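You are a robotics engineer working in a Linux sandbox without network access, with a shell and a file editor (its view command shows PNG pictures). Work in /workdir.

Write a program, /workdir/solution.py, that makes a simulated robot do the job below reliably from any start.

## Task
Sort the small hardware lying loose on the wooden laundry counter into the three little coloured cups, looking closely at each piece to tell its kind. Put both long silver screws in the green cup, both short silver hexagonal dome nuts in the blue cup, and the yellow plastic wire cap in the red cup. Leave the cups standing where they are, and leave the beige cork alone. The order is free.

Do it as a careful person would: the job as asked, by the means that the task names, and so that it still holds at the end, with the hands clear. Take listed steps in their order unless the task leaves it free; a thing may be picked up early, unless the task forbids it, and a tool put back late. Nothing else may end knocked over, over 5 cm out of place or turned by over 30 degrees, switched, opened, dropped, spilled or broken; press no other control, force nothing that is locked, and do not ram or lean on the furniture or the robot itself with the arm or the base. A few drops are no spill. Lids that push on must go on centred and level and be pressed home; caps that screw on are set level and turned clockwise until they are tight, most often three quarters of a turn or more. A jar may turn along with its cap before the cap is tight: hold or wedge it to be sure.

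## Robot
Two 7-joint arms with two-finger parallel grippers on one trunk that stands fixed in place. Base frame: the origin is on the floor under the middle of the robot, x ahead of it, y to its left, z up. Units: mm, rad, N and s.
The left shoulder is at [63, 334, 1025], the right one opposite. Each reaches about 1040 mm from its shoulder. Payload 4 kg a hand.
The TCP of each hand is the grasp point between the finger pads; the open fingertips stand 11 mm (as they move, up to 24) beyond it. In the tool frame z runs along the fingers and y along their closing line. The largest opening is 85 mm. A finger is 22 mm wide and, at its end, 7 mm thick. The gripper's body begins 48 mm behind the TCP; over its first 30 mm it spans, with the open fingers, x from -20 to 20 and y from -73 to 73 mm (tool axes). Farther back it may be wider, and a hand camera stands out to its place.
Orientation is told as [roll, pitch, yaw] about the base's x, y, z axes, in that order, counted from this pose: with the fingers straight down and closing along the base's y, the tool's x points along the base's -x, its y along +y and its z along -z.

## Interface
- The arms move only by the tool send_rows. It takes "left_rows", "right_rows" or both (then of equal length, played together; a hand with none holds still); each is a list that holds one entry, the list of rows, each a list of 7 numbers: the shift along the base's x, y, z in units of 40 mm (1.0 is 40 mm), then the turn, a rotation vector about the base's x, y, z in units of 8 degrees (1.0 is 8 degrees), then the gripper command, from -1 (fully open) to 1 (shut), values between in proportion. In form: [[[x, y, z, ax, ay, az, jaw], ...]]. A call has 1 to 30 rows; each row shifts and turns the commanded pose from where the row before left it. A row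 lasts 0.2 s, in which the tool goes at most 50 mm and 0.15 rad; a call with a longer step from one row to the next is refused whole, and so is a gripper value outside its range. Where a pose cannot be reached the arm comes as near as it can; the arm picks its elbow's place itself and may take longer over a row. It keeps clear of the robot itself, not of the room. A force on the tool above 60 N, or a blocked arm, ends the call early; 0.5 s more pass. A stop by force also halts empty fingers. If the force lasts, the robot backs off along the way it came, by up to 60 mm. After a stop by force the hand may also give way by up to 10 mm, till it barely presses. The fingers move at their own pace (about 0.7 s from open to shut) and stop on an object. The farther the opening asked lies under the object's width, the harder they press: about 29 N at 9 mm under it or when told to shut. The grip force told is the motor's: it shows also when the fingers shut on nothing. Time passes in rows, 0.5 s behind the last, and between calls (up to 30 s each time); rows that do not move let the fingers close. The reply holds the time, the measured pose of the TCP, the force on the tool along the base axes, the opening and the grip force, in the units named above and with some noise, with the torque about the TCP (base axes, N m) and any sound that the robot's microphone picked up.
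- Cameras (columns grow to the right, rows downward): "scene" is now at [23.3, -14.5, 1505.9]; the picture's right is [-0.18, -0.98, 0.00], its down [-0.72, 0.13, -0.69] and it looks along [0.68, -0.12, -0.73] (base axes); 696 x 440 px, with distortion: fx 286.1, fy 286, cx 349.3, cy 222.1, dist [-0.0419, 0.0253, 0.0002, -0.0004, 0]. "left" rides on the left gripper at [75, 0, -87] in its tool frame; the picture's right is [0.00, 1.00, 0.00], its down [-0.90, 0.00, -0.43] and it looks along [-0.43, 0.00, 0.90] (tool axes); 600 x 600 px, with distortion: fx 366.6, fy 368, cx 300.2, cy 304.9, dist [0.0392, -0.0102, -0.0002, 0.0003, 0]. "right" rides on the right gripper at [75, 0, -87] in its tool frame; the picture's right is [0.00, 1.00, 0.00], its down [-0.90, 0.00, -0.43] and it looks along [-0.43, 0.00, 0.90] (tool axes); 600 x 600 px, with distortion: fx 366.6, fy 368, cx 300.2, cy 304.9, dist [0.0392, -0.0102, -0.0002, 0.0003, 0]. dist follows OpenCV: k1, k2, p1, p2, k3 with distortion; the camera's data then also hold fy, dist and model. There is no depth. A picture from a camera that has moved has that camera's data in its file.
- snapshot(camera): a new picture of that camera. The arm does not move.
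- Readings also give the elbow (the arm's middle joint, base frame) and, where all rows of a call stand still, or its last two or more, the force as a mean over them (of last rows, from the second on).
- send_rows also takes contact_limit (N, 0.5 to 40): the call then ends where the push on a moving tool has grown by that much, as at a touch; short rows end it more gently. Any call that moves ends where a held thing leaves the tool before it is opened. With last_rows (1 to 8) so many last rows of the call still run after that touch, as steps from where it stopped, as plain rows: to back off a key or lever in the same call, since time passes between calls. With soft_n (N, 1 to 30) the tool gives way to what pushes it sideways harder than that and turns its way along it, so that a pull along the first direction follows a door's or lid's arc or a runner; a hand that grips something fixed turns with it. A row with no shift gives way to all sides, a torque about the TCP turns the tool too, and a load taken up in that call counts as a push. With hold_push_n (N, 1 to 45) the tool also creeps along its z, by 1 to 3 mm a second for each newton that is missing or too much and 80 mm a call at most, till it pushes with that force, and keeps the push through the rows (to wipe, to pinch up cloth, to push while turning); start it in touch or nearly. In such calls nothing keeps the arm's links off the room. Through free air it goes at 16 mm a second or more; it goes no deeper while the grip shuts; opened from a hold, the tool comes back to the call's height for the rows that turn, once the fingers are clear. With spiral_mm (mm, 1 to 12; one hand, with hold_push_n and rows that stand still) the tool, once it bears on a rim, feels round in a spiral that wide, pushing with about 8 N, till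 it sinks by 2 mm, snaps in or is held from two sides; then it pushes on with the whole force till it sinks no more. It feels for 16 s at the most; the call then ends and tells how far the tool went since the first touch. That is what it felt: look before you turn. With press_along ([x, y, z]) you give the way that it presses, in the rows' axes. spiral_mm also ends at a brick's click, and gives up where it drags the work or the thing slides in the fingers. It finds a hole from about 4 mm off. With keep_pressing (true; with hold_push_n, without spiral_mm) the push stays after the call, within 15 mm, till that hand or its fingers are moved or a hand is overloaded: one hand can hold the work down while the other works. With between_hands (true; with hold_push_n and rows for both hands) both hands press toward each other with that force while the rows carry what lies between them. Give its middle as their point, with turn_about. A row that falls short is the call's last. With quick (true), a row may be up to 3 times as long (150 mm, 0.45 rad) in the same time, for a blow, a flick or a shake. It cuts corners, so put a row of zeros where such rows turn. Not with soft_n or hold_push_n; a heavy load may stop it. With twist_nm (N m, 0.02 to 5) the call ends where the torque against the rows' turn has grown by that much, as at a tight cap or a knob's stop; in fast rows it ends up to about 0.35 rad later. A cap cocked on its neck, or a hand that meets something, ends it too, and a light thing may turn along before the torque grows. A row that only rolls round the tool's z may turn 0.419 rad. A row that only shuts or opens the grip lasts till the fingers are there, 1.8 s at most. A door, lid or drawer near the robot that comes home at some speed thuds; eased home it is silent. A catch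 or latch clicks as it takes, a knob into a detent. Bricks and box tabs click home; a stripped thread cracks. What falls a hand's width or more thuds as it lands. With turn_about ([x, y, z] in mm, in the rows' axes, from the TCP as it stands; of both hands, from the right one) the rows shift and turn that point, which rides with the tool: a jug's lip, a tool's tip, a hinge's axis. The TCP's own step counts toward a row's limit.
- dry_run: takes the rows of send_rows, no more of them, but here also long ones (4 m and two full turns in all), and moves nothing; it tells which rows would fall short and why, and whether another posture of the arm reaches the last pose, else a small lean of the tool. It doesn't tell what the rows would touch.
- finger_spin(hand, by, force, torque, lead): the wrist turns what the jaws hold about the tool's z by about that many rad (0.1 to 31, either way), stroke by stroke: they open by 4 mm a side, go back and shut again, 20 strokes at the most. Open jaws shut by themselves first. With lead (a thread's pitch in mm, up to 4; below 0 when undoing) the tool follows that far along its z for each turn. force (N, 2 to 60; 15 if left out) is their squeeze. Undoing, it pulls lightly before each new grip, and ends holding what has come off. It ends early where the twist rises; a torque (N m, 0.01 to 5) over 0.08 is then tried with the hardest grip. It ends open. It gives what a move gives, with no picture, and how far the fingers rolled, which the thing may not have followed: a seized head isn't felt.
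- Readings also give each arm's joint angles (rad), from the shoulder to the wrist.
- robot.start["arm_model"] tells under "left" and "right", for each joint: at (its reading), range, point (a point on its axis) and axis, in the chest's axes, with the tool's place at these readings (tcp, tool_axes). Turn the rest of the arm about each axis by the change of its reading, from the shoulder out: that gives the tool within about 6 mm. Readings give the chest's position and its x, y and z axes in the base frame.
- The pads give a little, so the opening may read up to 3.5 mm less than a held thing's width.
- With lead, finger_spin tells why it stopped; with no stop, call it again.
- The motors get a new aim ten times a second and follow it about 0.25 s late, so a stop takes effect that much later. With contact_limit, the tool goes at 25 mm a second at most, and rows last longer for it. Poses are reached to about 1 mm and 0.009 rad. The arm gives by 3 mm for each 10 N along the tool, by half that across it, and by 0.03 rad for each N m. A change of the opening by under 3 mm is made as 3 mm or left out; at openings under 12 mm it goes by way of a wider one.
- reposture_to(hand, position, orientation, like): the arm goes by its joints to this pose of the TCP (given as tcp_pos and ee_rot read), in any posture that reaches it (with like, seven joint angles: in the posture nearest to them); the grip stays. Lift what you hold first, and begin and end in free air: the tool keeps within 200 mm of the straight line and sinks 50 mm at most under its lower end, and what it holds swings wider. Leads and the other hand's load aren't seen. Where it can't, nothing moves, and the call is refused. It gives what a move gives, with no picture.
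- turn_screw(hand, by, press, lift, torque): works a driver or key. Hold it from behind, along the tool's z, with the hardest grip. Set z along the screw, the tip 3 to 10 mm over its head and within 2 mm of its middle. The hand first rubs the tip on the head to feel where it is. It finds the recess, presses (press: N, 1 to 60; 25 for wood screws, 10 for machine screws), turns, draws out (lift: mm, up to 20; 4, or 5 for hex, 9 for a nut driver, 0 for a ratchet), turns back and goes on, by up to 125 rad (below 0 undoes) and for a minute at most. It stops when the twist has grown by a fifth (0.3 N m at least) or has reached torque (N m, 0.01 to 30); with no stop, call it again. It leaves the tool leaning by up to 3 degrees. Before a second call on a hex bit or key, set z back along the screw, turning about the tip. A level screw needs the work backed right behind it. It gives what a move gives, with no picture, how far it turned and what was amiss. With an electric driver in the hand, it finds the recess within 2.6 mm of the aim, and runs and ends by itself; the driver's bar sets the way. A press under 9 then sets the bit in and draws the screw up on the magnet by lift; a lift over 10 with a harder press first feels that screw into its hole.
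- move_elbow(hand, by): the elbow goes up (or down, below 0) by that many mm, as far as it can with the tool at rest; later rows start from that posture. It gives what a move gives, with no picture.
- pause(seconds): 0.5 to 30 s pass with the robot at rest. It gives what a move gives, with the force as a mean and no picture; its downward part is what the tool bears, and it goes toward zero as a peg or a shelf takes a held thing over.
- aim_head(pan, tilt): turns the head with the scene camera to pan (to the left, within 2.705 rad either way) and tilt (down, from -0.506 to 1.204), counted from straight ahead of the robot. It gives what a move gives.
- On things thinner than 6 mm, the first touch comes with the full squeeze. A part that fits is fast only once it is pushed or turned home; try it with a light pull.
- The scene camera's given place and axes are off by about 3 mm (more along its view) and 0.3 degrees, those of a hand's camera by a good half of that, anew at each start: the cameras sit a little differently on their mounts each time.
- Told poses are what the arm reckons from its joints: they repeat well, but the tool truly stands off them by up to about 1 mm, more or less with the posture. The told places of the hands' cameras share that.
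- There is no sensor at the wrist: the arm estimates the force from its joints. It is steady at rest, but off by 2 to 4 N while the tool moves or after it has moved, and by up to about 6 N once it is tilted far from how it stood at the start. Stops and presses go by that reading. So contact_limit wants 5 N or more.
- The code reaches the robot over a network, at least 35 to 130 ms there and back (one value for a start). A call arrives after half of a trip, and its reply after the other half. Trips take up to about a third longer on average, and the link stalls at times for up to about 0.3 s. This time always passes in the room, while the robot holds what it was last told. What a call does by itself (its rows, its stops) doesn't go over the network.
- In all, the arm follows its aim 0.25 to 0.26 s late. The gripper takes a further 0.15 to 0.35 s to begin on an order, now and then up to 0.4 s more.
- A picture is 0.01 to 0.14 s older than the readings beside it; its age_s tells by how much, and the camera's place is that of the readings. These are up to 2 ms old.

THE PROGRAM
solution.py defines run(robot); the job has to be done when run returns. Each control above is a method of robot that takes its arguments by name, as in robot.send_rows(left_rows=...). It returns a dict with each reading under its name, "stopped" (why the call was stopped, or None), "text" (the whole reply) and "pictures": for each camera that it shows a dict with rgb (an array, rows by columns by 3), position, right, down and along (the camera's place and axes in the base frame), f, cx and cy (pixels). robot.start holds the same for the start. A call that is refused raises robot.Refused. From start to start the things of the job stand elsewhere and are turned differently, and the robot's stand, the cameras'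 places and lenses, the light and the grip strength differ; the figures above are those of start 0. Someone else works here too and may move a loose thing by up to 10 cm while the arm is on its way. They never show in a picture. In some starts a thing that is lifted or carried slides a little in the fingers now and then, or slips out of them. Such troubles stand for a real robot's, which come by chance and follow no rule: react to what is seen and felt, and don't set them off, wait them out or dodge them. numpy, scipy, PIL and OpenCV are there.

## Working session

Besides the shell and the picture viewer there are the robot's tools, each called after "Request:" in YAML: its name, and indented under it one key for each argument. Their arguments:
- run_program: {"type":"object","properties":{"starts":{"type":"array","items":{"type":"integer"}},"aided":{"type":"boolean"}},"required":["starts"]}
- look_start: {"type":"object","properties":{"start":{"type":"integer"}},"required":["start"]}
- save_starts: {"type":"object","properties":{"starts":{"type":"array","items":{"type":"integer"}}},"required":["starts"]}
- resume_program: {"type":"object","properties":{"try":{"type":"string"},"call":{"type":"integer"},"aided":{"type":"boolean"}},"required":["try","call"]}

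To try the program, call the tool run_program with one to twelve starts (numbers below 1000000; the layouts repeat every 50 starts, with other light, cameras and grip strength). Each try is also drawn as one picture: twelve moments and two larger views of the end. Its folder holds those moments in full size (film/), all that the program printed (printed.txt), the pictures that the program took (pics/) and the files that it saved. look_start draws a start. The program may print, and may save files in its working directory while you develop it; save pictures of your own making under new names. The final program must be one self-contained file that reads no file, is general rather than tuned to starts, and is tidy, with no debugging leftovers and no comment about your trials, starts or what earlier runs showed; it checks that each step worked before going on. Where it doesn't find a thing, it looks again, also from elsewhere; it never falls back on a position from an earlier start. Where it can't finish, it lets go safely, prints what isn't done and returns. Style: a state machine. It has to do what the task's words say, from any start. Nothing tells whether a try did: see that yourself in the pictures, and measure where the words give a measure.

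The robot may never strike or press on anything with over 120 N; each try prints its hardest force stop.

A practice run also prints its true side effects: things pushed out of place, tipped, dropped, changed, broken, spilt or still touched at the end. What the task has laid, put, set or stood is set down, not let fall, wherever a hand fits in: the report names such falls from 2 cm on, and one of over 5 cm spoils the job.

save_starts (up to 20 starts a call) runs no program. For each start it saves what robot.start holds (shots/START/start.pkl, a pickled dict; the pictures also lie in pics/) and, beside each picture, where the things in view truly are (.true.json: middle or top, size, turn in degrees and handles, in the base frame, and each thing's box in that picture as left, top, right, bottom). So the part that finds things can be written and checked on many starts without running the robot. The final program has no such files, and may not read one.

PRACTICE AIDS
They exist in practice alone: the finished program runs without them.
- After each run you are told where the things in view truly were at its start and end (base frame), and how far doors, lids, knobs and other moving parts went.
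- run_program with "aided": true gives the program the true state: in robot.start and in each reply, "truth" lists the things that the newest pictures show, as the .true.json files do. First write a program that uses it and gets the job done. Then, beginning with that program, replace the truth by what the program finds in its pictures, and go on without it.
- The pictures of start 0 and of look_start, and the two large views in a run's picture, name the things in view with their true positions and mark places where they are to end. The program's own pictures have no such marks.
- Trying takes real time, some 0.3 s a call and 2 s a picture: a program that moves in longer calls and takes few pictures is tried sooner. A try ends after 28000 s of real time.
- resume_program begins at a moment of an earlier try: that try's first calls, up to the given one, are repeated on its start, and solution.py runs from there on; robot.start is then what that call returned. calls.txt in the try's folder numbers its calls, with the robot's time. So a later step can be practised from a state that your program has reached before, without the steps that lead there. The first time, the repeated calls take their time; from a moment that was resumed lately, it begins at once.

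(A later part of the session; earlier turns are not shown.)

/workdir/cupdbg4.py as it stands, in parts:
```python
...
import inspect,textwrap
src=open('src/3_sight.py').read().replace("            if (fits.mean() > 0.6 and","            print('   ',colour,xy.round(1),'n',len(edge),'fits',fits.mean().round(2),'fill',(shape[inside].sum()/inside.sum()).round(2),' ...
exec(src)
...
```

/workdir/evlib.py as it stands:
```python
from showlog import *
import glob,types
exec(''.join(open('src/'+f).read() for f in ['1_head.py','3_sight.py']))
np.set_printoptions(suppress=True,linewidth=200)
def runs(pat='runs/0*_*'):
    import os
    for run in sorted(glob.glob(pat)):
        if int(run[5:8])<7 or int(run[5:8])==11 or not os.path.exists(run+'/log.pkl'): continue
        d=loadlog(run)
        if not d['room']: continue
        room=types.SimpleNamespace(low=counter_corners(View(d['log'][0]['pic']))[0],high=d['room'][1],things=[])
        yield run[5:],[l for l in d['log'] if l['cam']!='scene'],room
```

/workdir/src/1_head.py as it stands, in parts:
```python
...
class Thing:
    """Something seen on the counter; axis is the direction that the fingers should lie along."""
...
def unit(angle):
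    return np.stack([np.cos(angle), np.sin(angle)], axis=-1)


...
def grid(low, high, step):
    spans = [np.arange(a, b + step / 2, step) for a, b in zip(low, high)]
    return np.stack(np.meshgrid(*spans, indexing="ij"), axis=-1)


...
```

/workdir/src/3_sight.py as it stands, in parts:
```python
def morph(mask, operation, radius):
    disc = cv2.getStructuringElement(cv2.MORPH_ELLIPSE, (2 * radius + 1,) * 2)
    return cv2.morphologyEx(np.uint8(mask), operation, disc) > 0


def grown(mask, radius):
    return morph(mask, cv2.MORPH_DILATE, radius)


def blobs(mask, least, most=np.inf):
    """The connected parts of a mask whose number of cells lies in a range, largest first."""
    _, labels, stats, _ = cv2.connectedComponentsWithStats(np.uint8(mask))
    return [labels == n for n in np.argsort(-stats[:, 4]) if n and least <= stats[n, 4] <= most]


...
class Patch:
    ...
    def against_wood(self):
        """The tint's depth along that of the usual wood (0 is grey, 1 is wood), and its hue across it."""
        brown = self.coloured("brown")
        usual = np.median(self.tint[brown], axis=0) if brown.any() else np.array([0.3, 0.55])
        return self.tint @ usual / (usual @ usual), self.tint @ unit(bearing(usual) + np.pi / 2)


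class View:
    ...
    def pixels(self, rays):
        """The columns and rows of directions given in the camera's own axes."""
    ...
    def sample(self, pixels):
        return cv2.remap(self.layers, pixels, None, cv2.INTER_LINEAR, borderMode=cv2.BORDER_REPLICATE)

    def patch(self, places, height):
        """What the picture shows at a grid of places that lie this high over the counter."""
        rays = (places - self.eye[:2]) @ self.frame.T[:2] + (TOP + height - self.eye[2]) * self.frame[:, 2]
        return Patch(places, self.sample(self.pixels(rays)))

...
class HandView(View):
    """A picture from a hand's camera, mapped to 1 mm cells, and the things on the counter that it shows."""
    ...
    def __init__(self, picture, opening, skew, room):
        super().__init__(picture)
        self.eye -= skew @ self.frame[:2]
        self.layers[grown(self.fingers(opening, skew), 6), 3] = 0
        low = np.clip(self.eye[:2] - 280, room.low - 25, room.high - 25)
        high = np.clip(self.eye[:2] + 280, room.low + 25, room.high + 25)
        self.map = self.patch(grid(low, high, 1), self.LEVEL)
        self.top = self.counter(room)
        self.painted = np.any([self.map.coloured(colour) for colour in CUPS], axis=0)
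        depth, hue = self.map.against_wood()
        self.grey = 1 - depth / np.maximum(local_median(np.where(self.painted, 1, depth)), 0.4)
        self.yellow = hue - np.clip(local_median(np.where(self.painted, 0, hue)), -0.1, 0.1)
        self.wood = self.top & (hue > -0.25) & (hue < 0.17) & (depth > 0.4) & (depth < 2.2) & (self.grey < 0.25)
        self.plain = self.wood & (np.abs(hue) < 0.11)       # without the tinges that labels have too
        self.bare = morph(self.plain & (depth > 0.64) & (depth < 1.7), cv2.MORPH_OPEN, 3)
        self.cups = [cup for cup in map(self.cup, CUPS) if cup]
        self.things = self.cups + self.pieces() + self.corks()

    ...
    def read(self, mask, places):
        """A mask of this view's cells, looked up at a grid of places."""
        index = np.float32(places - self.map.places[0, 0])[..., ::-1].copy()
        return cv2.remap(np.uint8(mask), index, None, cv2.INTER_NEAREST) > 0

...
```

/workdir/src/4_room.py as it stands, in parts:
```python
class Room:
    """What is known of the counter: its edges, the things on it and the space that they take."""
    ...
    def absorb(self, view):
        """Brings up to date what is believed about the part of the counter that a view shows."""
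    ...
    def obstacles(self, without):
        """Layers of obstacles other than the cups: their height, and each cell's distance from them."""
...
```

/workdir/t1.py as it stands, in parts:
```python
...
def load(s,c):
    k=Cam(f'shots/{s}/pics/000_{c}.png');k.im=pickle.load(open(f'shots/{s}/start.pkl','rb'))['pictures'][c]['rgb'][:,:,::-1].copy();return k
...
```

```bash
cd /workdir && cat src/5_job.py; cat src/9_dev.py; cat build.sh; cat chk.py
```

```text
class State(Enum):
    PREPARE = auto()
    SURVEY = auto()
    CHOOSE = auto()
    SEARCH = auto()
    INSPECT_CUP = auto()
    INSPECT_PIECE = auto()
    APPROACH = auto()
    GRASP = auto()
    CARRY = auto()
    RELEASE = auto()
    CONFIRM = auto()
    SET_DOWN = auto()
    RECOVER = auto()
    FINISH = auto()


class Sorter:
    """The state machine. Each state is the method of its name, which returns the next state."""
    TRIES_PER_PLACE, TRIES, CARRIES, TROUBLES = 5, 30, 4, 30

    def __init__(self, robot):
        self.robot = robot
        self.arms = Arms(robot)
        self.skews = {hand: [] for hand in HANDS}
        self.room = None
        self.unseen = []        # places still to be surveyed
        self.lookouts = []      # places to look at, and from how far aside, while something is missing
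        self.tried = []         # places where a piece was gone for
        self.failed = []        # grasp poses that did not end with the piece in the fingers
        self.sorted = {name: 0 for name in KINDS}
        self.troubles = 0
        self.hand = None        # the hand that is over the counter
        self.piece = None       # the piece in work
        self.contents = None    # of its cup, before it goes in
        self.goal = None        # the planned pose of its grasp or release
        self.gripped = None     # the pose in which it was gripped, while it is carried
        self.carries = 0
        self.let_go = False     # whether it was let go inside its cup

    def run(self):
        state = State.PREPARE
        while state is not State.FINISH:
            try:
                state = getattr(self, state.name.lower())()
            except (Hindered, self.robot.Refused) as trouble:
                print(f"{state.name.lower()}: {trouble}")
                self.troubles += 1
                state = State.RECOVER if self.troubles < self.TROUBLES else State.FINISH
        self.finish()

    # Moving and looking.

    def rise(self):
        """Takes the working hand up to travel height, with its fingers as they are."""
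        pose = self.arms.pose(self.hand)
        if pose[2] < TOP + TRAVEL - 5:
            clear = withdrawn(pose, max(TOP + CARRY - pose[2], 0))
            self.arms.move(self.hand, clear, Planner(self.room, self.hand).raised(clear, self.arms.asked[self.hand]))

    def park(self):
        if self.hand:
            self.rise()
            self.arms.send(self.hand, self.arms.rows(self.hand, [GATE[self.hand]], 42))
            self.arms.fold(self.hand)
            self.hand = None

    def travel(self, hand, pose, opening):
        """Brings a hand to a high pose over the counter, with the other one parked."""
        if hand == self.hand:
            self.rise()
            self.arms.move(hand, pose, opening=opening)
        else:
            self.park()
            self.hand = hand
            self.arms.move(hand, GATE[hand], pose, opening=opening)

    def glance(self, calibrate=False):
        """Takes a picture with the working hand and notes what it shows."""
        picture = self.robot.snapshot(camera=self.hand)["pictures"][self.hand]
        opening, skews = self.arms.opening(self.hand), self.skews[self.hand]
        if calibrate:
            skews.append(finger_skew(View(picture), opening))
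        view = HandView(picture, opening, np.median(skews or [np.zeros(2)], axis=0), self.room)
        self.room.absorb(view)
        return view

    def look(self, xy, aside=(0, 0), hand=None):
        """Looks down on a place, with the hand that suits; the given or the working one is preferred."""
        plans = {each: Planner(self.room, each).view(xy, aside) for each in HANDS}
        hand = min(HANDS, key=lambda each: plans[each][1] - 10 * (each == hand) - 1.5 * (each == self.hand))
        if plans[hand][1] > Planner.IMPOSSIBLE:
            raise Hindered(f"no camera reaches over {xy.round()}")
        self.travel(hand, plans[hand][0], WIDE)
        return self.glance()

    def sweep(self, depths, columns):
        """Places across the counter from right to left, at these depths behind its front edge."""
        ys = np.linspace(self.room.low[1] + 220, self.room.high[1] - 130, columns)
        return [np.array([self.room.low[0] + depth, y])
                for n, y in enumerate(ys) for depth in depths[::(-1) ** n]]

    def plan_search(self, *places):
        """Lines up views of these places from above and all round, and then of the whole counter."""
        places = [*places, *(cup.xy for cup in self.room.named(*CUPS))]
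        around = [(xy, 150 * unit(angle)) for xy in places for angle in np.pi / 4 + np.arange(4) * np.pi / 2]
        whole = [(xy, (0, 0)) for xy in self.sweep((40, 210, 400), 5)]
        self.lookouts = [(xy, (0, 0)) for xy in places[:1]] + around[:4] + whole + around[4:]

    # The piece in work.

    @property
    def kind(self):
        return KINDS[self.piece.name]

    def earlier_tries(self, piece):
        return sum(norm(place - piece.xy) < 15 for place in self.tried)

    def underside(self, pose):
        """The outline of the piece's underside, in the frame of the hand that grips it at this pose."""
        ring = unit(np.arange(8) * np.pi / 4) * [self.kind.length / 2, self.kind.width / 2]
        ring = self.piece.xy + ring @ unit(self.piece.axis + np.array([0, np.pi / 2]))
        return (np.c_[ring, np.full(8, TOP)] - pose[:3]) @ axes(pose)

    def plan_release(self, hand, gripped, opening):
        cup = self.room.cup(self.kind.cup)
        if cup is None:
            return None, np.inf
        return Planner(self.room, hand, cup).release(cup, self.kind, self.underside(gripped), opening, self.contents)

    def plan_grasp(self):
        """The hand and pose that serve best to take the piece and bring it to its cup."""
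        bias = self.kind.spacing / 2 * (-1) ** self.sorted[self.piece.name]
        failed = [pose[3] for pose in self.failed if norm(pose[:2] - self.piece.xy) < 20]
        plans = []
        for hand in HANDS:
            pose, cost = Planner(self.room, hand, self.piece).grasp(self.piece, bias, failed)
            if cost < Planner.IMPOSSIBLE:
                onward = self.plan_release(hand, pose, loosened(self.kind.width - 2))[1]
                plans.append((cost + min(onward, HANDOVER) + 0.5 * (hand != self.hand), hand, pose))
                print("   plan", self.piece.name, hand, pose.round(2), round(cost, 1), round(onward, 1))  # DEV
        if not plans:
            raise Hindered(f"the {self.piece.name} is out of reach")
        return min(plans, key=lambda plan: plan[0])[1:]

    def holding(self):
        return self.gripped is not None and self.arms.opening(self.hand) > EMPTY

    def check_hold(self):
        if not self.holding():
            raise Hindered(f"the {self.piece.name} slipped out")

    def carry_to(self, goal, opening):
        """Takes the piece low over the counter, past the other cups and the cork, to above a pose."""
        points = np.r_[self.underside(self.gripped), finger_corners(opening)]
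        here = self.arms.pose(self.hand)
        start, hover = at_height([here, goal], points, CARRY)
        shun = [thing for thing in self.room.named(*CUPS, "cork") if thing.name != self.kind.cup]
        self.arms.move(self.hand, start, *Planner(self.room, self.hand).route(start, hover, opening, shun), step=30)
        self.check_hold()

    def lay_down(self):
        """Lowers the piece till it touches what is under it, and lets go."""
        here = self.arms.pose(self.hand)
        self.arms.feel(self.hand, shifted(here, z=self.gripped[2] - here[2] - 3), 4)
        self.arms.grip(self.hand, loosened(self.arms.opening(self.hand)))
        self.gripped = None

    # The states.

    def prepare(self):
        """Parks both hands, with their cameras ahead, and finds the counter."""
        for hand in HANDS[::(-1) ** self.troubles]:
            self.arms.fold(hand)
        self.robot.aim_head(pan=-0.15 + 0.3 * np.sin(2 * self.troubles), tilt=0.72)
        self.room = Room(*counter_corners(View(self.robot.snapshot(camera="scene")["pictures"]["scene"])))
        self.unseen = self.sweep((90, 320), 4)
        self.plan_search()
        return State.SURVEY

    def survey(self):
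        """Looks over the whole of the counter that is within reach."""
        while self.unseen:
            self.look(self.unseen.pop(0))
        self.plan_search()
        return State.CHOOSE

    def choose(self):
        """Picks the next loose piece, from left to right; searches on if there is none but should be."""
        loose = [piece for piece in self.room.named(*KINDS)
                 if self.room.cup(KINDS[piece.name].cup) and self.earlier_tries(piece) < self.TRIES_PER_PLACE]
        if loose and len(self.tried) < self.TRIES:
            self.piece = min(loose, key=lambda piece: 1000 * self.earlier_tries(piece) - piece.xy[1])
            self.tried.append(self.piece.xy)
            return State.INSPECT_CUP
        return State.SEARCH if self.undone() and self.lookouts and len(self.tried) < self.TRIES else State.FINISH

    def search(self):
        self.look(*self.lookouts.pop(0))
        return State.CHOOSE

    def inspect_cup(self):
        """Checks where the piece's cup stands and what it holds so far."""
        self.contents = Contents(0, np.zeros(2))
        hand, _ = self.plan_grasp()
        known = self.room.cup(self.kind.cup)
        view = self.look(known.xy, hand=hand)
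        cup = view.nearest(known.name, known.xy, 40)
        if cup is None:
            self.room.things = [thing for thing in self.room.things if thing is not known]
            self.plan_search(known.xy)
            return State.CHOOSE
        self.contents = view.contents(cup)
        print("   contents", self.contents)  # DEV
        return State.INSPECT_PIECE

    def inspect_piece(self):
        """Looks at the piece from above, past a cup's rim if need be, to tell its kind and how it lies."""
        again = self.earlier_tries(self.piece) - 1
        aside = 50 * min(again, 1) * unit(2.1 * again)
        for cup in self.room.named(*CUPS):
            away = self.piece.xy - cup.xy
            aside = aside + np.clip(10 * (54 - norm(away)), 0, 150) * unit(bearing(away))
        known = self.piece
        seen = self.look(known.xy, aside, self.hand).nearest(known.name, known.xy, 20)
        if seen is None:
            self.room.things = [thing for thing in self.room.things if thing is not known]
            self.plan_search(known.xy)
            return State.CHOOSE
        self.piece = seen
        return State.APPROACH

    def approach(self):
        """Hovers over the piece, checks that it is still there and takes its place from close by."""
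        hand, self.goal = self.plan_grasp()
        hover = withdrawn(self.goal, CARRY)
        self.travel(hand, Planner(self.room, hand).raised(hover, self.kind.opening), self.kind.opening)
        self.arms.move(hand, hover, contact_limit=12)
        seen = self.glance(calibrate=True).nearest(self.piece.name, self.piece.xy, 8)
        if self.room.cup(self.kind.cup) is None:
            self.plan_search(self.piece.xy)
            return State.CHOOSE
        if seen is None and self.piece in self.room.things:
            return State.GRASP
        if seen is None or (seen.name == "screw" and abs(wrap(seen.axis - self.piece.axis, np.pi)) > 0.2):
            self.plan_search(self.piece.xy)
            return State.CHOOSE
        print("   refine", (seen.xy - self.piece.xy).round(1), self.skews[hand][-1].round(1))  # DEV
        self.goal[:2] += seen.xy - self.piece.xy
        self.piece = seen
        return State.GRASP

    def grasp(self):
        """Touches the counter on both sides of the piece, shuts the fingers and lifts."""
        hand, kind = self.hand, self.kind
        self.failed.append(self.goal)
        self.arms.move(hand, withdrawn(self.goal, CARRY - 6), withdrawn(self.goal, LOW + 3))
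        if self.arms.feel(hand, withdrawn(self.goal, 4), 5):
            raise Hindered(f"the fingers met something beside the {self.piece.name}")
        self.arms.feel(hand, shifted(self.goal, z=-8), 1.5)
        print("   touch", (self.arms.pose(hand) - self.goal).round(2))  # DEV
        roll = abs(axes(self.goal)[2, 1])
        if roll > 0.7 * kind.roll:      # sink in stages, or the upper finger passes over the piece
            for opening in (kind.width + 5, kind.width):
                self.arms.grip(hand, opening)
                self.arms.feel(hand, shifted(self.goal, z=-12), 1.5)
                print("   sink", (self.arms.pose(hand) - self.goal).round(2))  # DEV
        pose = shifted(self.arms.pose(hand), z=max(kind.tip_gap - (self.goal[2] - TOP), 0.6 - 5 * roll))
        self.arms.move(hand, pose)
        if not kind.held[0] < self.arms.grip(hand, 0) < kind.held[1]:
            self.arms.grip(hand, kind.opening)
            self.plan_search(self.piece.xy)
            raise Hindered(f"the fingers missed the {self.piece.name}")
        self.failed.pop()
        self.room.things.remove(self.piece)
        self.gripped, self.carries, self.let_go = pose, 0, False
        self.arms.move(hand, withdrawn(pose, CARRY), step=15)
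        self.check_hold()
        return State.CARRY

    def carry(self):
        """Carries the piece to its cup, and checks where the cup stands now."""
        self.carries += 1
        opening = loosened(self.arms.opening(self.hand))
        self.goal, cost = self.plan_release(self.hand, self.gripped, opening)
        if cost > HANDOVER or self.carries > self.CARRIES:
            return State.SET_DOWN
        known = self.room.cup(self.kind.cup)
        self.carry_to(self.goal, opening)
        view = self.glance()
        seen = view.nearest(known.name, known.xy, 6)
        if seen:
            print("   cup", (seen.xy - known.xy).round(1), round(seen.quality, 2), "cost", round(cost, 1))  # DEV
            self.goal[:2] += seen.xy - known.xy
        elif self.room.cup(known.name) is not known or not view.shows(known):
            self.plan_search(known.xy)
            return State.CARRY
        return State.RELEASE

    def release(self):
        """Sets the piece down inside the cup and lifts the fingers out."""
        hand, cup = self.hand, self.room.cup(self.kind.cup)
        hover = np.r_[self.goal[:2], self.arms.pose(hand)[2], self.goal[3:]]
        self.arms.move(hand, hover)
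        self.arms.feel(hand, self.goal, 5)
        self.check_hold()
        print("   release", self.goal.round(2), (self.arms.pose(hand) - self.goal).round(2), "load", (carried(self.arms.pose(hand), self.underside(self.gripped)).mean(axis=0) - np.r_[cup.xy, TOP + 4]).round(1))  # DEV
        if self.arms.pose(hand)[2] > self.goal[2] + 8 or not self.glance().shows(cup):
            self.arms.move(hand, hover, step=12)
            return State.CARRY
        width = self.arms.opening(hand)
        self.arms.grip(hand, loosened(width))
        self.gripped, self.let_go = None, True
        self.arms.move(hand, hover, step=12)
        if not self.glance().nearest(cup.name, cup.xy, 10):     # the cup may hang on the fingers
            self.arms.feel(hand, shifted(self.goal, z=3), 5)
            self.arms.grip(hand, max(width + 1, 12))
            self.arms.move(hand, hover, step=12)
        return State.CONFIRM

    def confirm(self):
        """Looks into the cup to see that the piece lies in it."""
        known = self.room.cup(self.kind.cup)
        if known is None:
            return State.CHOOSE
        loose = len(self.room.named(self.piece.name))
        view = self.look(known.xy, hand=self.hand)
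        cup = view.nearest(known.name, known.xy, 120)
        area = view.contents(cup).area if cup else 0
        print("   area", area, "before", self.contents.area)  # DEV
        covered = self.let_go and area > TRACE and len(self.room.named(self.piece.name)) <= loose
        if area > self.contents.area + TRACE or covered:
            self.sorted[self.piece.name] += 1
        elif self.let_go:
            self.plan_search(known.xy)
        return State.CHOOSE

    def set_down(self):
        """Puts the piece on a free place that both hands reach, to be taken anew."""
        opening = loosened(self.arms.opening(self.hand))
        rest = Planner(self.room, self.hand).rest(self.gripped, self.kind.opening)
        self.carry_to(rest, opening)
        self.lay_down()
        self.look(rest[:2], hand=self.hand)
        return State.CHOOSE

    def recover(self):
        """Goes on from wherever a step was hindered."""
        if self.room is None:
            return State.PREPARE
        if self.holding():
            if self.carries <= self.CARRIES:
                return State.CARRY
            self.lay_down()
        if self.gripped is not None:
            self.gripped = None
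            place = self.arms.pose(self.hand)[:2]
            self.plan_search(place)
            loose = len(self.room.named(self.piece.name))
            self.look(place, hand=self.hand)
            return State.CHOOSE if len(self.room.named(self.piece.name)) > loose else State.CONFIRM
        self.park()
        return State.SURVEY if self.unseen else State.CHOOSE

    def undone(self):
        """What is not yet in its cup."""
        return [f"{kind.count - self.sorted[name]} of {kind.count} {name}(s) not in the {kind.cup} cup"
                for name, kind in KINDS.items() if self.sorted[name] < kind.count]

    def finish(self):
        """Lets go of what is still held, takes the hand away and tells how the job stands."""
        try:
            if self.holding():
                self.lay_down()
            self.park()
        except (Hindered, self.robot.Refused) as trouble:
            print(f"The {self.hand} hand could not be parked: {trouble}")
        print("Not done: " + "; ".join(self.undone()) if self.undone() else "All five pieces are in their cups.")


def run(robot):
    Sorter(robot).run()


class _Spy:
    def __init__(s, robot):
        s._r = robot; s.start = robot.start; s.Refused = robot.Refused; s.last = robot.start; s.n = 0; s.log = []; s.state = ""; s.T = {}
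    def __getattr__(s, name):
        def call(**kw):
            r = getattr(s._r, name)(**kw); s.n += 1
            if "clock" in r: s.last = r
            if "truth" in r: s.T = r["truth"]
            if name == "snapshot":
                c = kw["camera"]
                s.log.append(dict(n=s.n, cam=c, pic=r["pictures"][c], truth=r.get("truth"), state=s.state,
                                  opening=s.last.get(c + "_gripper_width")))
            if name in ("send_rows", "reposture_to", "move_elbow"):
                h = kw.get("hand") or ("left" if "left_rows" in kw else "right")
                print(f"  #{s.n} {name[:4]} t{r['clock']} {h[0]} {r[h+'_tcp_pos']} w{r[h+'_gripper_width']} F{r[h+'_force']} q{np.round(r[h+'_joint angles'],2).tolist()} el{np.round(r[h+'_elbow']).tolist()}", (r["stopped"] or "")[:110],
                      [l[:150] for l in r["text"].splitlines() if "short" in l or "sound" in l or "heard" in l] or "")
            return r
        return call


def run(robot):
    import pickle
    np.set_printoptions(suppress=True, linewidth=200)
    spy = _Spy(robot)
    job = Sorter(spy)
    def wrapstate(name, f):
        def g():
            spy.state = name
            print("STATE", name, spy.n, job.piece.name + str(job.piece.xy.round(1)) if job.piece else "")
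            return f()
        return g
    for st in State:
        setattr(job, st.name.lower(), wrapstate(st.name, getattr(job, st.name.lower())))
    try:
        job.run()
    finally:
        for l in spy.log:
            l["pic"] = dict(l["pic"], rgb=cv2.imencode(".png", l["pic"]["rgb"])[1])
        pickle.dump(dict(log=spy.log, room=(job.room.low, job.room.high) if job.room else None), open("log.pkl", "wb"))
        print("END" + " " * 3000)
cd /workdir/src
cat 1_head.py <(printf '\n\n') 2_arms.py 3_sight.py 4_room.py 5_job.py 9_dev.py | cat -s > /dev/null
python3 - "$1" <<'P'
import sys,re
final=sys.argv[1]=='final'
parts=[open(f).read().strip('\n') for f in ['1_head.py','2_arms.py','3_sight.py','4_room.py','5_job.py']+([] if final else ['9_dev.py'])]
s='\n\n\n'.join(parts)+'\n'
if final: s=''.join(l for l in s.splitlines(True) if not l.rstrip().endswith('# DEV'))
open('../solution.py','w').write(s)
P
cd ..; python3 -c "import solution"; wc -l solution.py
from showlog import *
import glob,re,os
np.set_printoptions(suppress=True,linewidth=200,precision=1)
for run in sorted(glob.glob(sys.argv[1]),key=lambda r:(r[:8],int(r.split('start')[1]))):
    txt=open(run+'/printed.txt').read().splitlines()
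    odd=[l[:170] for l in txt if not l.startswith((' ','STATE','END'))]
    stops=[re.sub(r' F\[.*el\[[^]]*\]','',l)[:190] for l in txt if l.startswith('  #') and not re.search(r'\] *$',l) and 'changed by as much' not in l]
    snd=[re.sub(r' F\[.*el\[[^]]*\]','',l)[:190] for l in txt if l.startswith('  #') and ('sound' in l or 'heard' in l)]
    falls=[float(re.findall(r'[-\d.]+',l.split('load')[1])[2]) for l in txt if l.startswith('   release')]
    st=[l.split()[1] for l in txt if l.startswith('STATE')]
    print('==',run[5:],'falls',falls,'tries',st.count('INSPECT_CUP'),'search',st.count('SEARCH'),'carry',st.count('CARRY'),'setdown',st.count('SET_DOWN'),'norefine',st.count('GRASP')-sum(l.startswith('   refine') for l in txt),'areas',[re.findall(r'[\d.]+',l)[0].split('.')[0] for l in txt if l.startswith('   area')])
    for l in odd+stops+snd:
        if not l.startswith('All five'): print('    ',l)
    if not any(l.startswith('All five') for l in odd): print('     NOT FINISHED')
    if not os.path.exists(run+'/log.pkl'): continue
    d=pickle.load(open(run+'/log.pkl','rb'))
    known=[];ends={}
    for l in d['log']:
        T=[t for t in l['truth'] or [] if t['centre'][2]<1000]
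        for t in T:
            if t['name'] in('muffin cup','cork') or t['name'].endswith(' can'):
                c=np.array(t['centre'])
                if not any(n==t['name'] and np.linalg.norm(c-k)<1.5 for n,k in known):
                    if sum(n==t['name'] for n,k in known)>=(3 if t['name']=='muffin cup' else 1): print('     moved',l['n'],l['state'],t['name'],c,t['tilt'],'by',min(np.linalg.norm(c-k) for n,k in known if n==t['name']).round())
                    known.append((t['name'],c))
        if l['state']=='CONFIRM':
            eye=np.array(l['pic']['position'][:2]);cups=[t for t in T if t['name']=='muffin cup']
            if cups:
                cup=min(cups,key=lambda t:np.linalg.norm(t['centre'][:2]-eye));c=np.array(cup['centre'])
                ins=[(t['name'].split()[1],int(np.linalg.norm(t['centre'][:2]-c[:2])),int(t['centre'][2]-900)) for t in T if t['name'] in('wood screw','cap nut','wire cap') and np.linalg.norm(t['centre'][:2]-c[:2])<33]
                if ins: ends[ins[0][0]]=ins
    if ends: print('     in cups',list(ends.values()))
```

```bash
cd /workdir && cat showobs.py; cat showlog.py | head -40; ls runs | tail -40; ls shots | head -50
```

```text
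from evlib import *
exec(open('src/4_room.py').read())
name,log,r=next(runs(sys.argv[1]));upto=int(sys.argv[2])
room=Room(r.low,r.high)
for l in log:
    if l['n']>upto: break
    room.absorb(HandView(l['pic'],l['opening'],np.zeros(2),room))
L=room.obstacles(None)
im=np.zeros(room.seen.shape+(3,),np.uint8);im[room.seen]=(90,90,90);im[room.bare]=(60,120,170);im[L[1][1]==0]=(0,0,160);im[(L[0][1]==0)&(L[1][1]>0)]=(0,220,220);im[(L[0][1]==0)&(L[1][1]==0)]=(0,0,255)
im=cv2.resize(im,None,fx=2,fy=2,interpolation=0)
for l in log:
    for t in l['truth'] or []:
        if t['centre'][2]<1000 and t['name'].endswith('can'):
            p=(np.array(t['centre'][:2])-room.cells[0,0]).astype(int);cv2.circle(im,(int(p[1]),int(p[0])),33,(255,255,255))
cv2.imwrite('v/b.png',im[::-1,::-1])
import pickle,cv2,numpy as np,sys
from mont import mont
def loadlog(run):
    d=pickle.load(open(run+'/log.pkl','rb'))
    for l in d['log']: l['pic']['rgb']=cv2.imdecode(l['pic']['rgb'],1)
    return d
if __name__=='__main__':
    d=loadlog(sys.argv[1]);st=sys.argv[2].split(',');ims=[]
    for l in d['log']:
        if l['state'] in st or str(l['n']) in st:
            im=l['pic']['rgb'][:,:,::-1].copy()
            if len(sys.argv)>3: im=im[130:430,150:450].copy()
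            else: im=cv2.resize(im,None,fx=.6,fy=.6,interpolation=cv2.INTER_AREA)
            cv2.putText(im,f"{l['n']} {l['state']}",(3,15),0,0.5,(255,255,255),1);ims.append(im)
    cv2.imwrite('v/a.png',mont(ims,5))
009_start3
010_start10
010_start3
011_start10
012_start0
012_start2
012_start4
012_start5
012_start6
012_start7
012_start8
012_start9
013_start1
013_start11
013_start12
013_start13
013_start14
013_start15
013_start16
013_start17
014_start15
014_start18
014_start19
014_start20
014_start21
014_start22
014_start23
014_start24
015_start1
015_start15
015_start18
015_start24
016_start15
016_start25
016_start26
016_start27
016_start28
016_start29
016_start65
016_start69
0
1
10
11
12
13
14
15
16
17
18
19
2
20
21
22
23
24
25
26
27
28
29
3
4
5
6
7
8
9
```

```bash
cd /workdir && cat evlib.py; cat > cantest.py <<'E'
from evlib import *
exec(open('src/4_room.py').read())
import os
for name,log,r in runs(sys.argv[1]):
    f='cache/room_'+name.split('/')[-1]+'.pkl'
    if os.path.exists(f): snaps,cans=pickle.load(open(f,'rb'))
    else:
        room=Room(r.low,r.high);snaps=[]
        for k,l in enumerate(log):
            if l['state'] in('SURVEY','INSPECT_PIECE','APPROACH','INSPECT_CUP'):
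                room.absorb(HandView(l['pic'],l['opening'],np.zeros(2),room))
                if k==7 or l['state']=='INSPECT_PIECE':
                    snaps.append((l['n'],room.low,room.high,np.packbits(room.seen),np.packbits(room.bare),[(t.name,t.xy,t.axis) for t in room.things]))
        cans={}
        for l in log:
            for t in l['truth'] or []:
                if t['centre'][2]<1000 and t['name'].endswith(' can'): cans.setdefault(t['name'],t['centre'])
        os.makedirs('cache',exist_ok=True);pickle.dump((snaps,cans),open(f,'wb'))
    out=[]
    for n,low,high,seen,bare,things in snaps:
        room=Room(low,high);sh=room.seen.shape
        room.seen=np.unpackbits(seen)[:sh[0]*sh[1]].reshape(sh)>0;room.bare=np.unpackbits(bare)[:sh[0]*sh[1]].reshape(sh)>0
        room.things=[Thing(*t) for t in things]
        D=room.obstacles(None)[1][1]
        row=[]
        for nm,c in cans.items():
            ring=np.array(c[:2])+33*unit(np.linspace(0,6.28,72))
            i=np.rint((ring-room.cells[0,0])/2).astype(int)
            row.append(int(D[i[:,0],i[:,1]].max()))
        out.append(row)
    print(name,list(cans),out,flush=True)
E
(timeout 560 python3 cantest.py 'runs/016*' > /tmp/c1.txt 2>&1 &) ; timeout 560 python3 cantest.py 'runs/014*' > /tmp/c2.txt 2>&1; sleep 5; cat /tmp/c1.txt /tmp/c2.txt
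```

```text
from showlog import *
import glob,types
exec(''.join(open('src/'+f).read() for f in ['1_head.py','3_sight.py']))
np.set_printoptions(suppress=True,linewidth=200)
def runs(pat='runs/0*_*'):
    import os
    for run in sorted(glob.glob(pat)):
        if int(run[5:8])<7 or int(run[5:8])==11 or not os.path.exists(run+'/log.pkl'): continue
        d=loadlog(run)
        if not d['room']: continue
        room=types.SimpleNamespace(low=counter_corners(View(d['log'][0]['pic']))[0],high=d['room'][1],things=[])
        yield run[5:],[l for l in d['log'] if l['cam']!='scene'],room
016_start15 ['empty root soda can', 'empty lime fizz can'] [[14, 2], [14, 2], [14, 2], [14, 2], [14, 2], [16, 2], [16, 2], [16, 2]]
016_start25 ['empty root soda can', 'empty lime fizz can'] [[9, 2], [9, 2], [12, 2], [12, 2], [12, 2], [27, 2]]
016_start26 ['empty root soda can', 'empty lime fizz can'] [[27, 5], [27, 5], [27, 5], [27, 5], [28, 5], [41, 5]]
016_start27 ['empty root soda can', 'empty lime fizz can'] [[23, 2], [23, 2], [23, 2], [23, 2], [23, 2], [26, 2]]
016_start28 ['empty root soda can', 'empty lime fizz can'] [[4, 2], [4, 2], [17, 2], [17, 2], [17, 2], [19, 2]]
016_start29 ['empty root soda can', 'empty lime fizz can'] [[8, 2], [8, 2], [8, 2], [8, 2], [8, 2], [12, 2], [36, 2]]
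016_start65 ['empty root soda can', 'empty lime fizz can'] [[16, 4], [16, 4], [16, 4], [16, 4], [16, 4], [16, 4], [16, 4], [16, 4]]
016_start69 ['empty root soda can', 'empty lime fizz can'] [[7, 2], [7, 2], [7, 2], [7, 2], [7, 2], [13, 6]]
014_start15 ['empty root soda can', 'empty lime fizz can'] [[16, 2], [16, 2], [16, 2], [16, 2], [16, 2], [18, 2], [18, 2]]
014_start18 ['empty root soda can', 'empty lime fizz can'] [[9, 2], [9, 2], [9, 2], [9, 2], [9, 2], [9, 2]]
014_start19 ['empty root soda can', 'empty lime fizz can'] [[7, 2], [7, 2], [7, 2], [7, 2], [7, 2], [7, 2], [12, 4], [12, 4]]
014_start20 ['empty root soda can', 'empty lime fizz can'] [[28, 2], [28, 2], [28, 2], [28, 2], [28, 2], [28, 2]]
014_start21 ['empty root soda can', 'empty lime fizz can'] [[9, 4], [9, 4], [9, 4], [9, 4], [9, 4], [9, 4]]
014_start22 ['empty root soda can', 'empty lime fizz can'] [[23, 0], [23, 0], [23, 0], [23, 0], [23, 0], [24, 0]]
014_start23 ['empty root soda can', 'empty lime fizz can'] [[12, 0], [12, 0], [12, 0], [12, 0], [12, 0], [12, 0], [63, 2]]
014_start24 ['empty root soda can', 'empty lime fizz can'] [[42, 4], [42, 4], [42, 4], [42, 4], [42, 4], [43, 4]]
```

```bash
cd /workdir && python3 showlog.py runs/014_start24 SURVEY && python3 showobs.py runs/014_start24 40
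```

```text
(no output)
```

View /workdir/v/a.png

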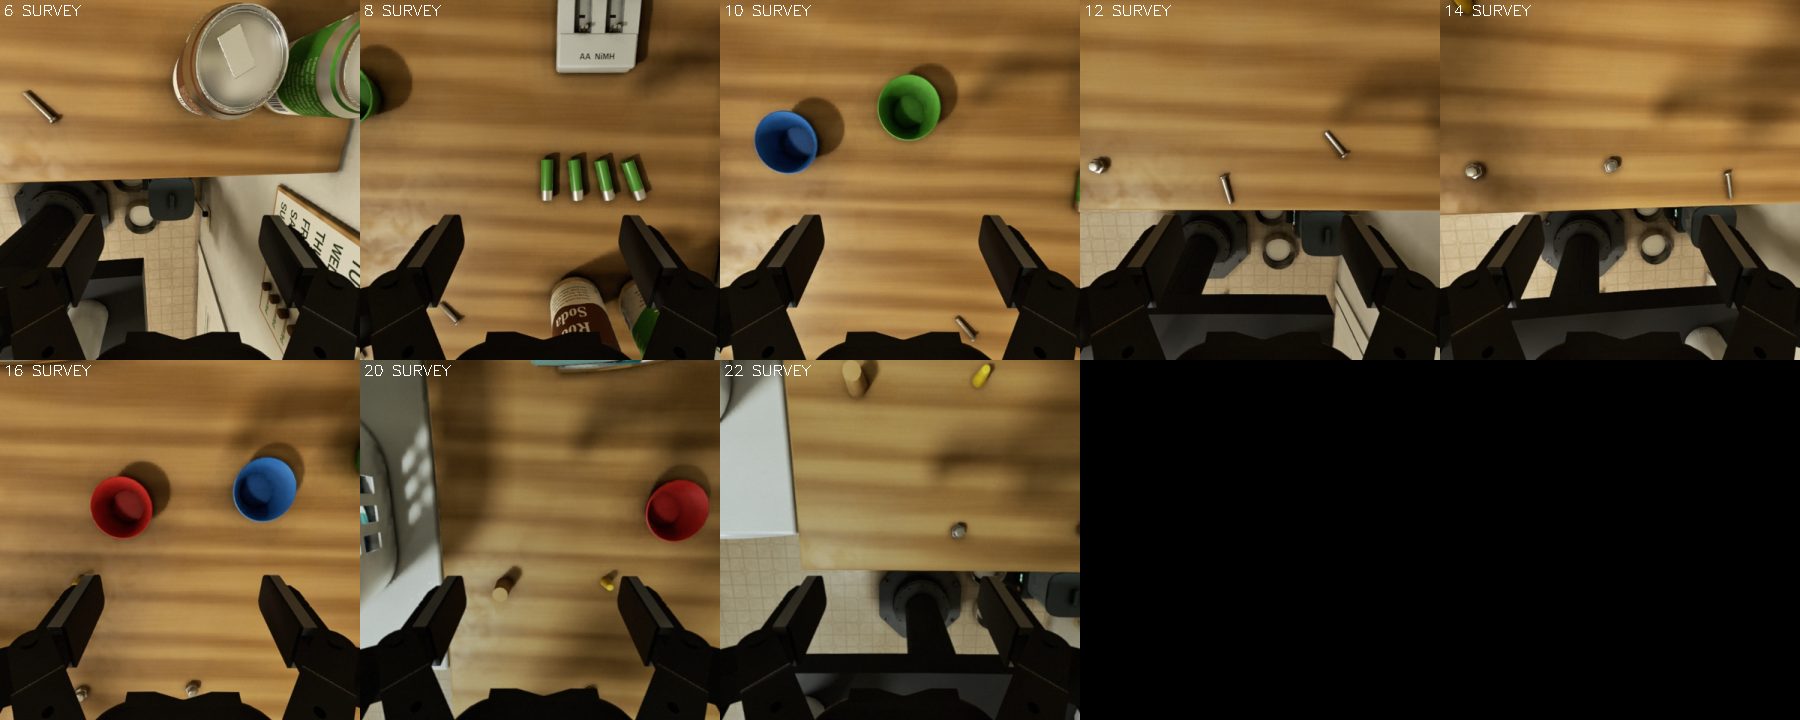

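View /workdir/v/b.png

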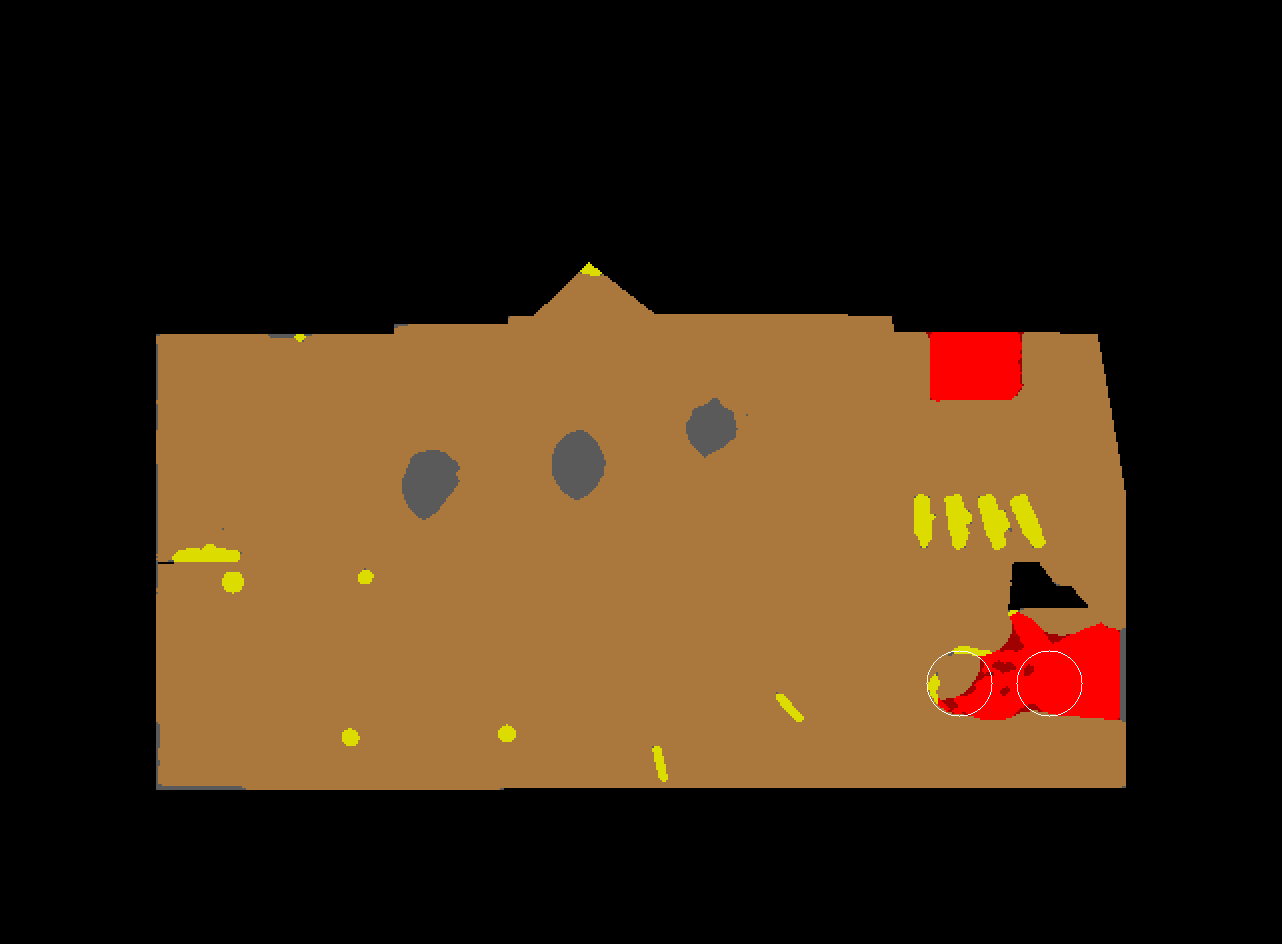

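```bash
cd /workdir && cat > canview.py <<'E'
from evlib import *
exec(open('src/4_room.py').read())
rows=[]
for spec in sys.argv[1:]:
    run,n=spec.split(':')
    name,log,r=next(runs('runs/'+run))
    for l in log:
        if str(l['n']) not in n.split(','): continue
        cans=[t['centre'] for ll in log for t in ll['truth'] or [] if t['name']=='empty root soda can']
        v=HandView(l['pic'],l['opening'],np.zeros(2),r)
        c=np.array(cans[0][:2]);G=grid(c-130,c+130,1)
        p=v.patch(G,4);d0,h0=v.map.against_wood()
        idx=np.float32(G-v.map.places[0,0])[...,::-1].copy();rd=lambda a:cv2.remap(np.float32(a),idx,None,cv2.INTER_NEAREST)
        rgb=np.uint8(np.clip(np.exp(v.sample(v.pixels((G-v.eye[:2])@v.frame.T[:2]+(904-v.eye[2])*v.frame[:,2]))[...,:3])-10,0,255))[...,::-1]
        g=lambda a:cv2.applyColorMap(np.uint8(np.clip(a,0,1)*255),cv2.COLORMAP_JET)
        ims=[rgb,g(rd(d0)/2),g(rd(h0)*2.5+.5),g(rd(v.map.light-np.median(v.map.light[v.bare]))/2+.5),g(rd(v.bare))]
        ims=[cv2.circle(i.copy(),(130,130),33,(255,255,255))[::-1,::-1] for i in ims]
        rows.append(np.hstack(ims))
cv2.imwrite('v/a.png',np.vstack(rows))
E
python3 canview.py 014_start24:6,8 014_start20:6,8 016_start26:6,8
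```

```text
(no output)
```

View /workdir/v/a.png

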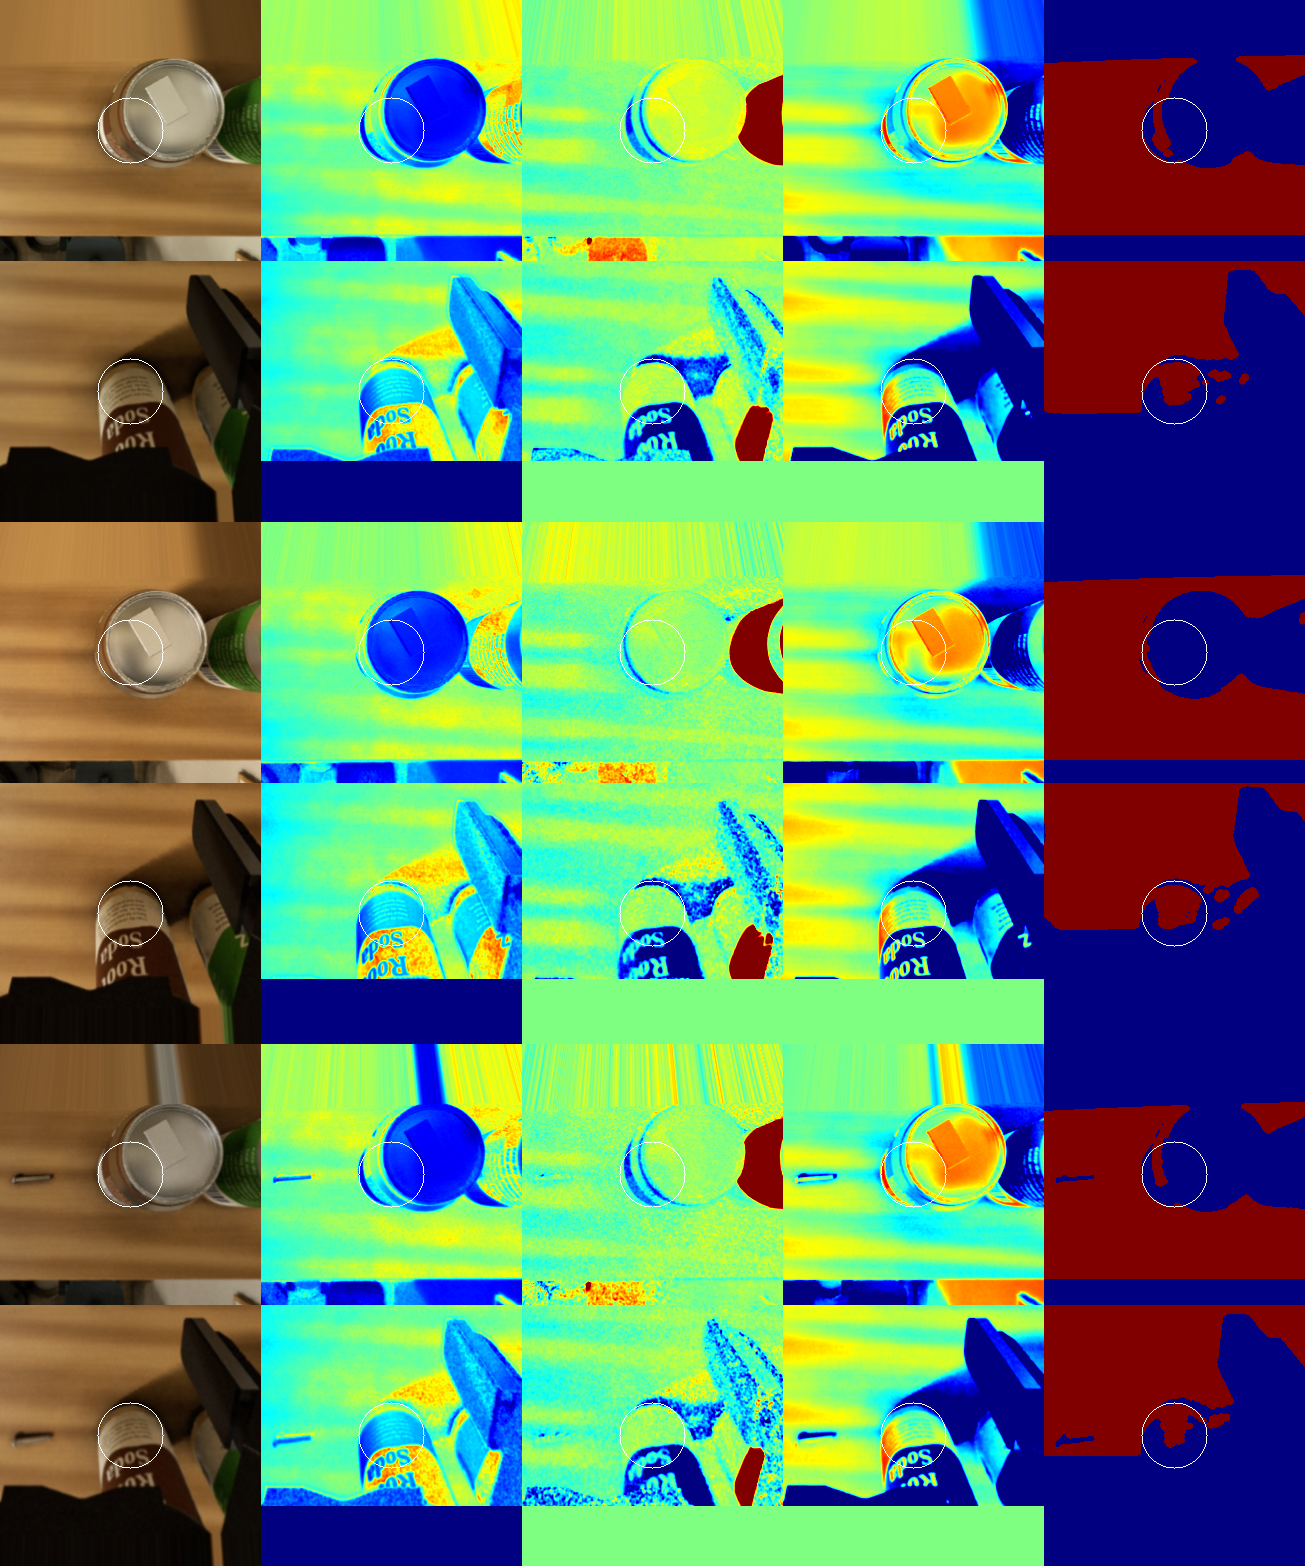

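```bash
cd /workdir && python3 - <<'E'
import re
p='src/3_sight.py';s=open(p).read()
s=s.replace("""        self.bare = morph(self.plain & (depth > 0.64) & (depth < 1.7), cv2.MORPH_OPEN, 3)
""","""        self.bare = self.plain & (depth > 0.64) & (depth < 1.7)
        stretches = blobs(morph(morph(self.bare, cv2.MORPH_CLOSE, 1), cv2.MORPH_OPEN, 12), 6000)
        self.bare &= grown(sum(stretches, np.zeros_like(self.bare)), 7)     # a label's brown is an island
""")
open(p,'w').write(s)
E
python3 canview.py 014_start24:6,8 014_start20:6,8 016_start26:6,8; rm -rf cache;  (timeout 560 python3 cantest.py 'runs/016*' > /tmp/c1.txt 2>&1 &) ; timeout 560 python3 cantest.py 'runs/014*' > /tmp/c2.txt 2>&1; sleep 8; cat /tmp/c1.txt /tmp/c2.txt
```

```text
016_start15 ['empty root soda can', 'empty lime fizz can'] [[22, 2], [22, 2], [22, 2], [22, 2], [22, 2], [26, 2], [26, 2], [26, 2]]
016_start25 ['empty root soda can', 'empty lime fizz can'] [[9, 2], [9, 2], [9, 2], [10, 2], [10, 2], [11, 2]]
016_start26 ['empty root soda can', 'empty lime fizz can'] [[23, 5], [23, 5], [23, 5], [23, 5], [23, 5], [23, 5]]
016_start27 ['empty root soda can', 'empty lime fizz can'] [[32, 2], [32, 2], [32, 2], [32, 2], [32, 2], [32, 2]]
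016_start28 ['empty root soda can', 'empty lime fizz can'] [[4, 2], [4, 2], [17, 2], [17, 2], [17, 2], [19, 2]]
016_start29 ['empty root soda can', 'empty lime fizz can'] [[8, 2], [8, 2], [8, 2], [8, 2], [8, 2], [8, 2], [14, 2]]
016_start65 ['empty root soda can', 'empty lime fizz can'] [[26, 4], [26, 4], [26, 4], [26, 4], [26, 4], [27, 4], [27, 4], [27, 4]]
016_start69 ['empty root soda can', 'empty lime fizz can'] [[5, 2], [5, 2], [5, 2], [5, 2], [5, 2], [9, 6]]
014_start15 ['empty root soda can', 'empty lime fizz can'] [[9, 2], [9, 2], [9, 2], [9, 2], [9, 2], [10, 2], [10, 2]]
014_start18 ['empty root soda can', 'empty lime fizz can'] [[9, 2], [9, 2], [9, 2], [9, 2], [9, 2], [9, 2]]
014_start19 ['empty root soda can', 'empty lime fizz can'] [[7, 2], [7, 2], [7, 2], [7, 2], [7, 2], [7, 2], [13, 4], [13, 4]]
014_start20 ['empty root soda can', 'empty lime fizz can'] [[32, 2], [32, 2], [32, 2], [32, 2], [32, 2], [32, 2]]
014_start21 ['empty root soda can', 'empty lime fizz can'] [[15, 4], [15, 4], [15, 4], [15, 4], [15, 4], [15, 4]]
014_start22 ['empty root soda can', 'empty lime fizz can'] [[32, 0], [32, 0], [32, 0], [32, 0], [32, 0], [32, 0]]
014_start23 ['empty root soda can', 'empty lime fizz can'] [[32, 0], [32, 0], [32, 0], [32, 0], [32, 0], [32, 0], [63, 2]]
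014_start24 ['empty root soda can', 'empty lime fizz can'] [[38, 4], [38, 4], [38, 4], [38, 4], [38, 4], [38, 4]]
```

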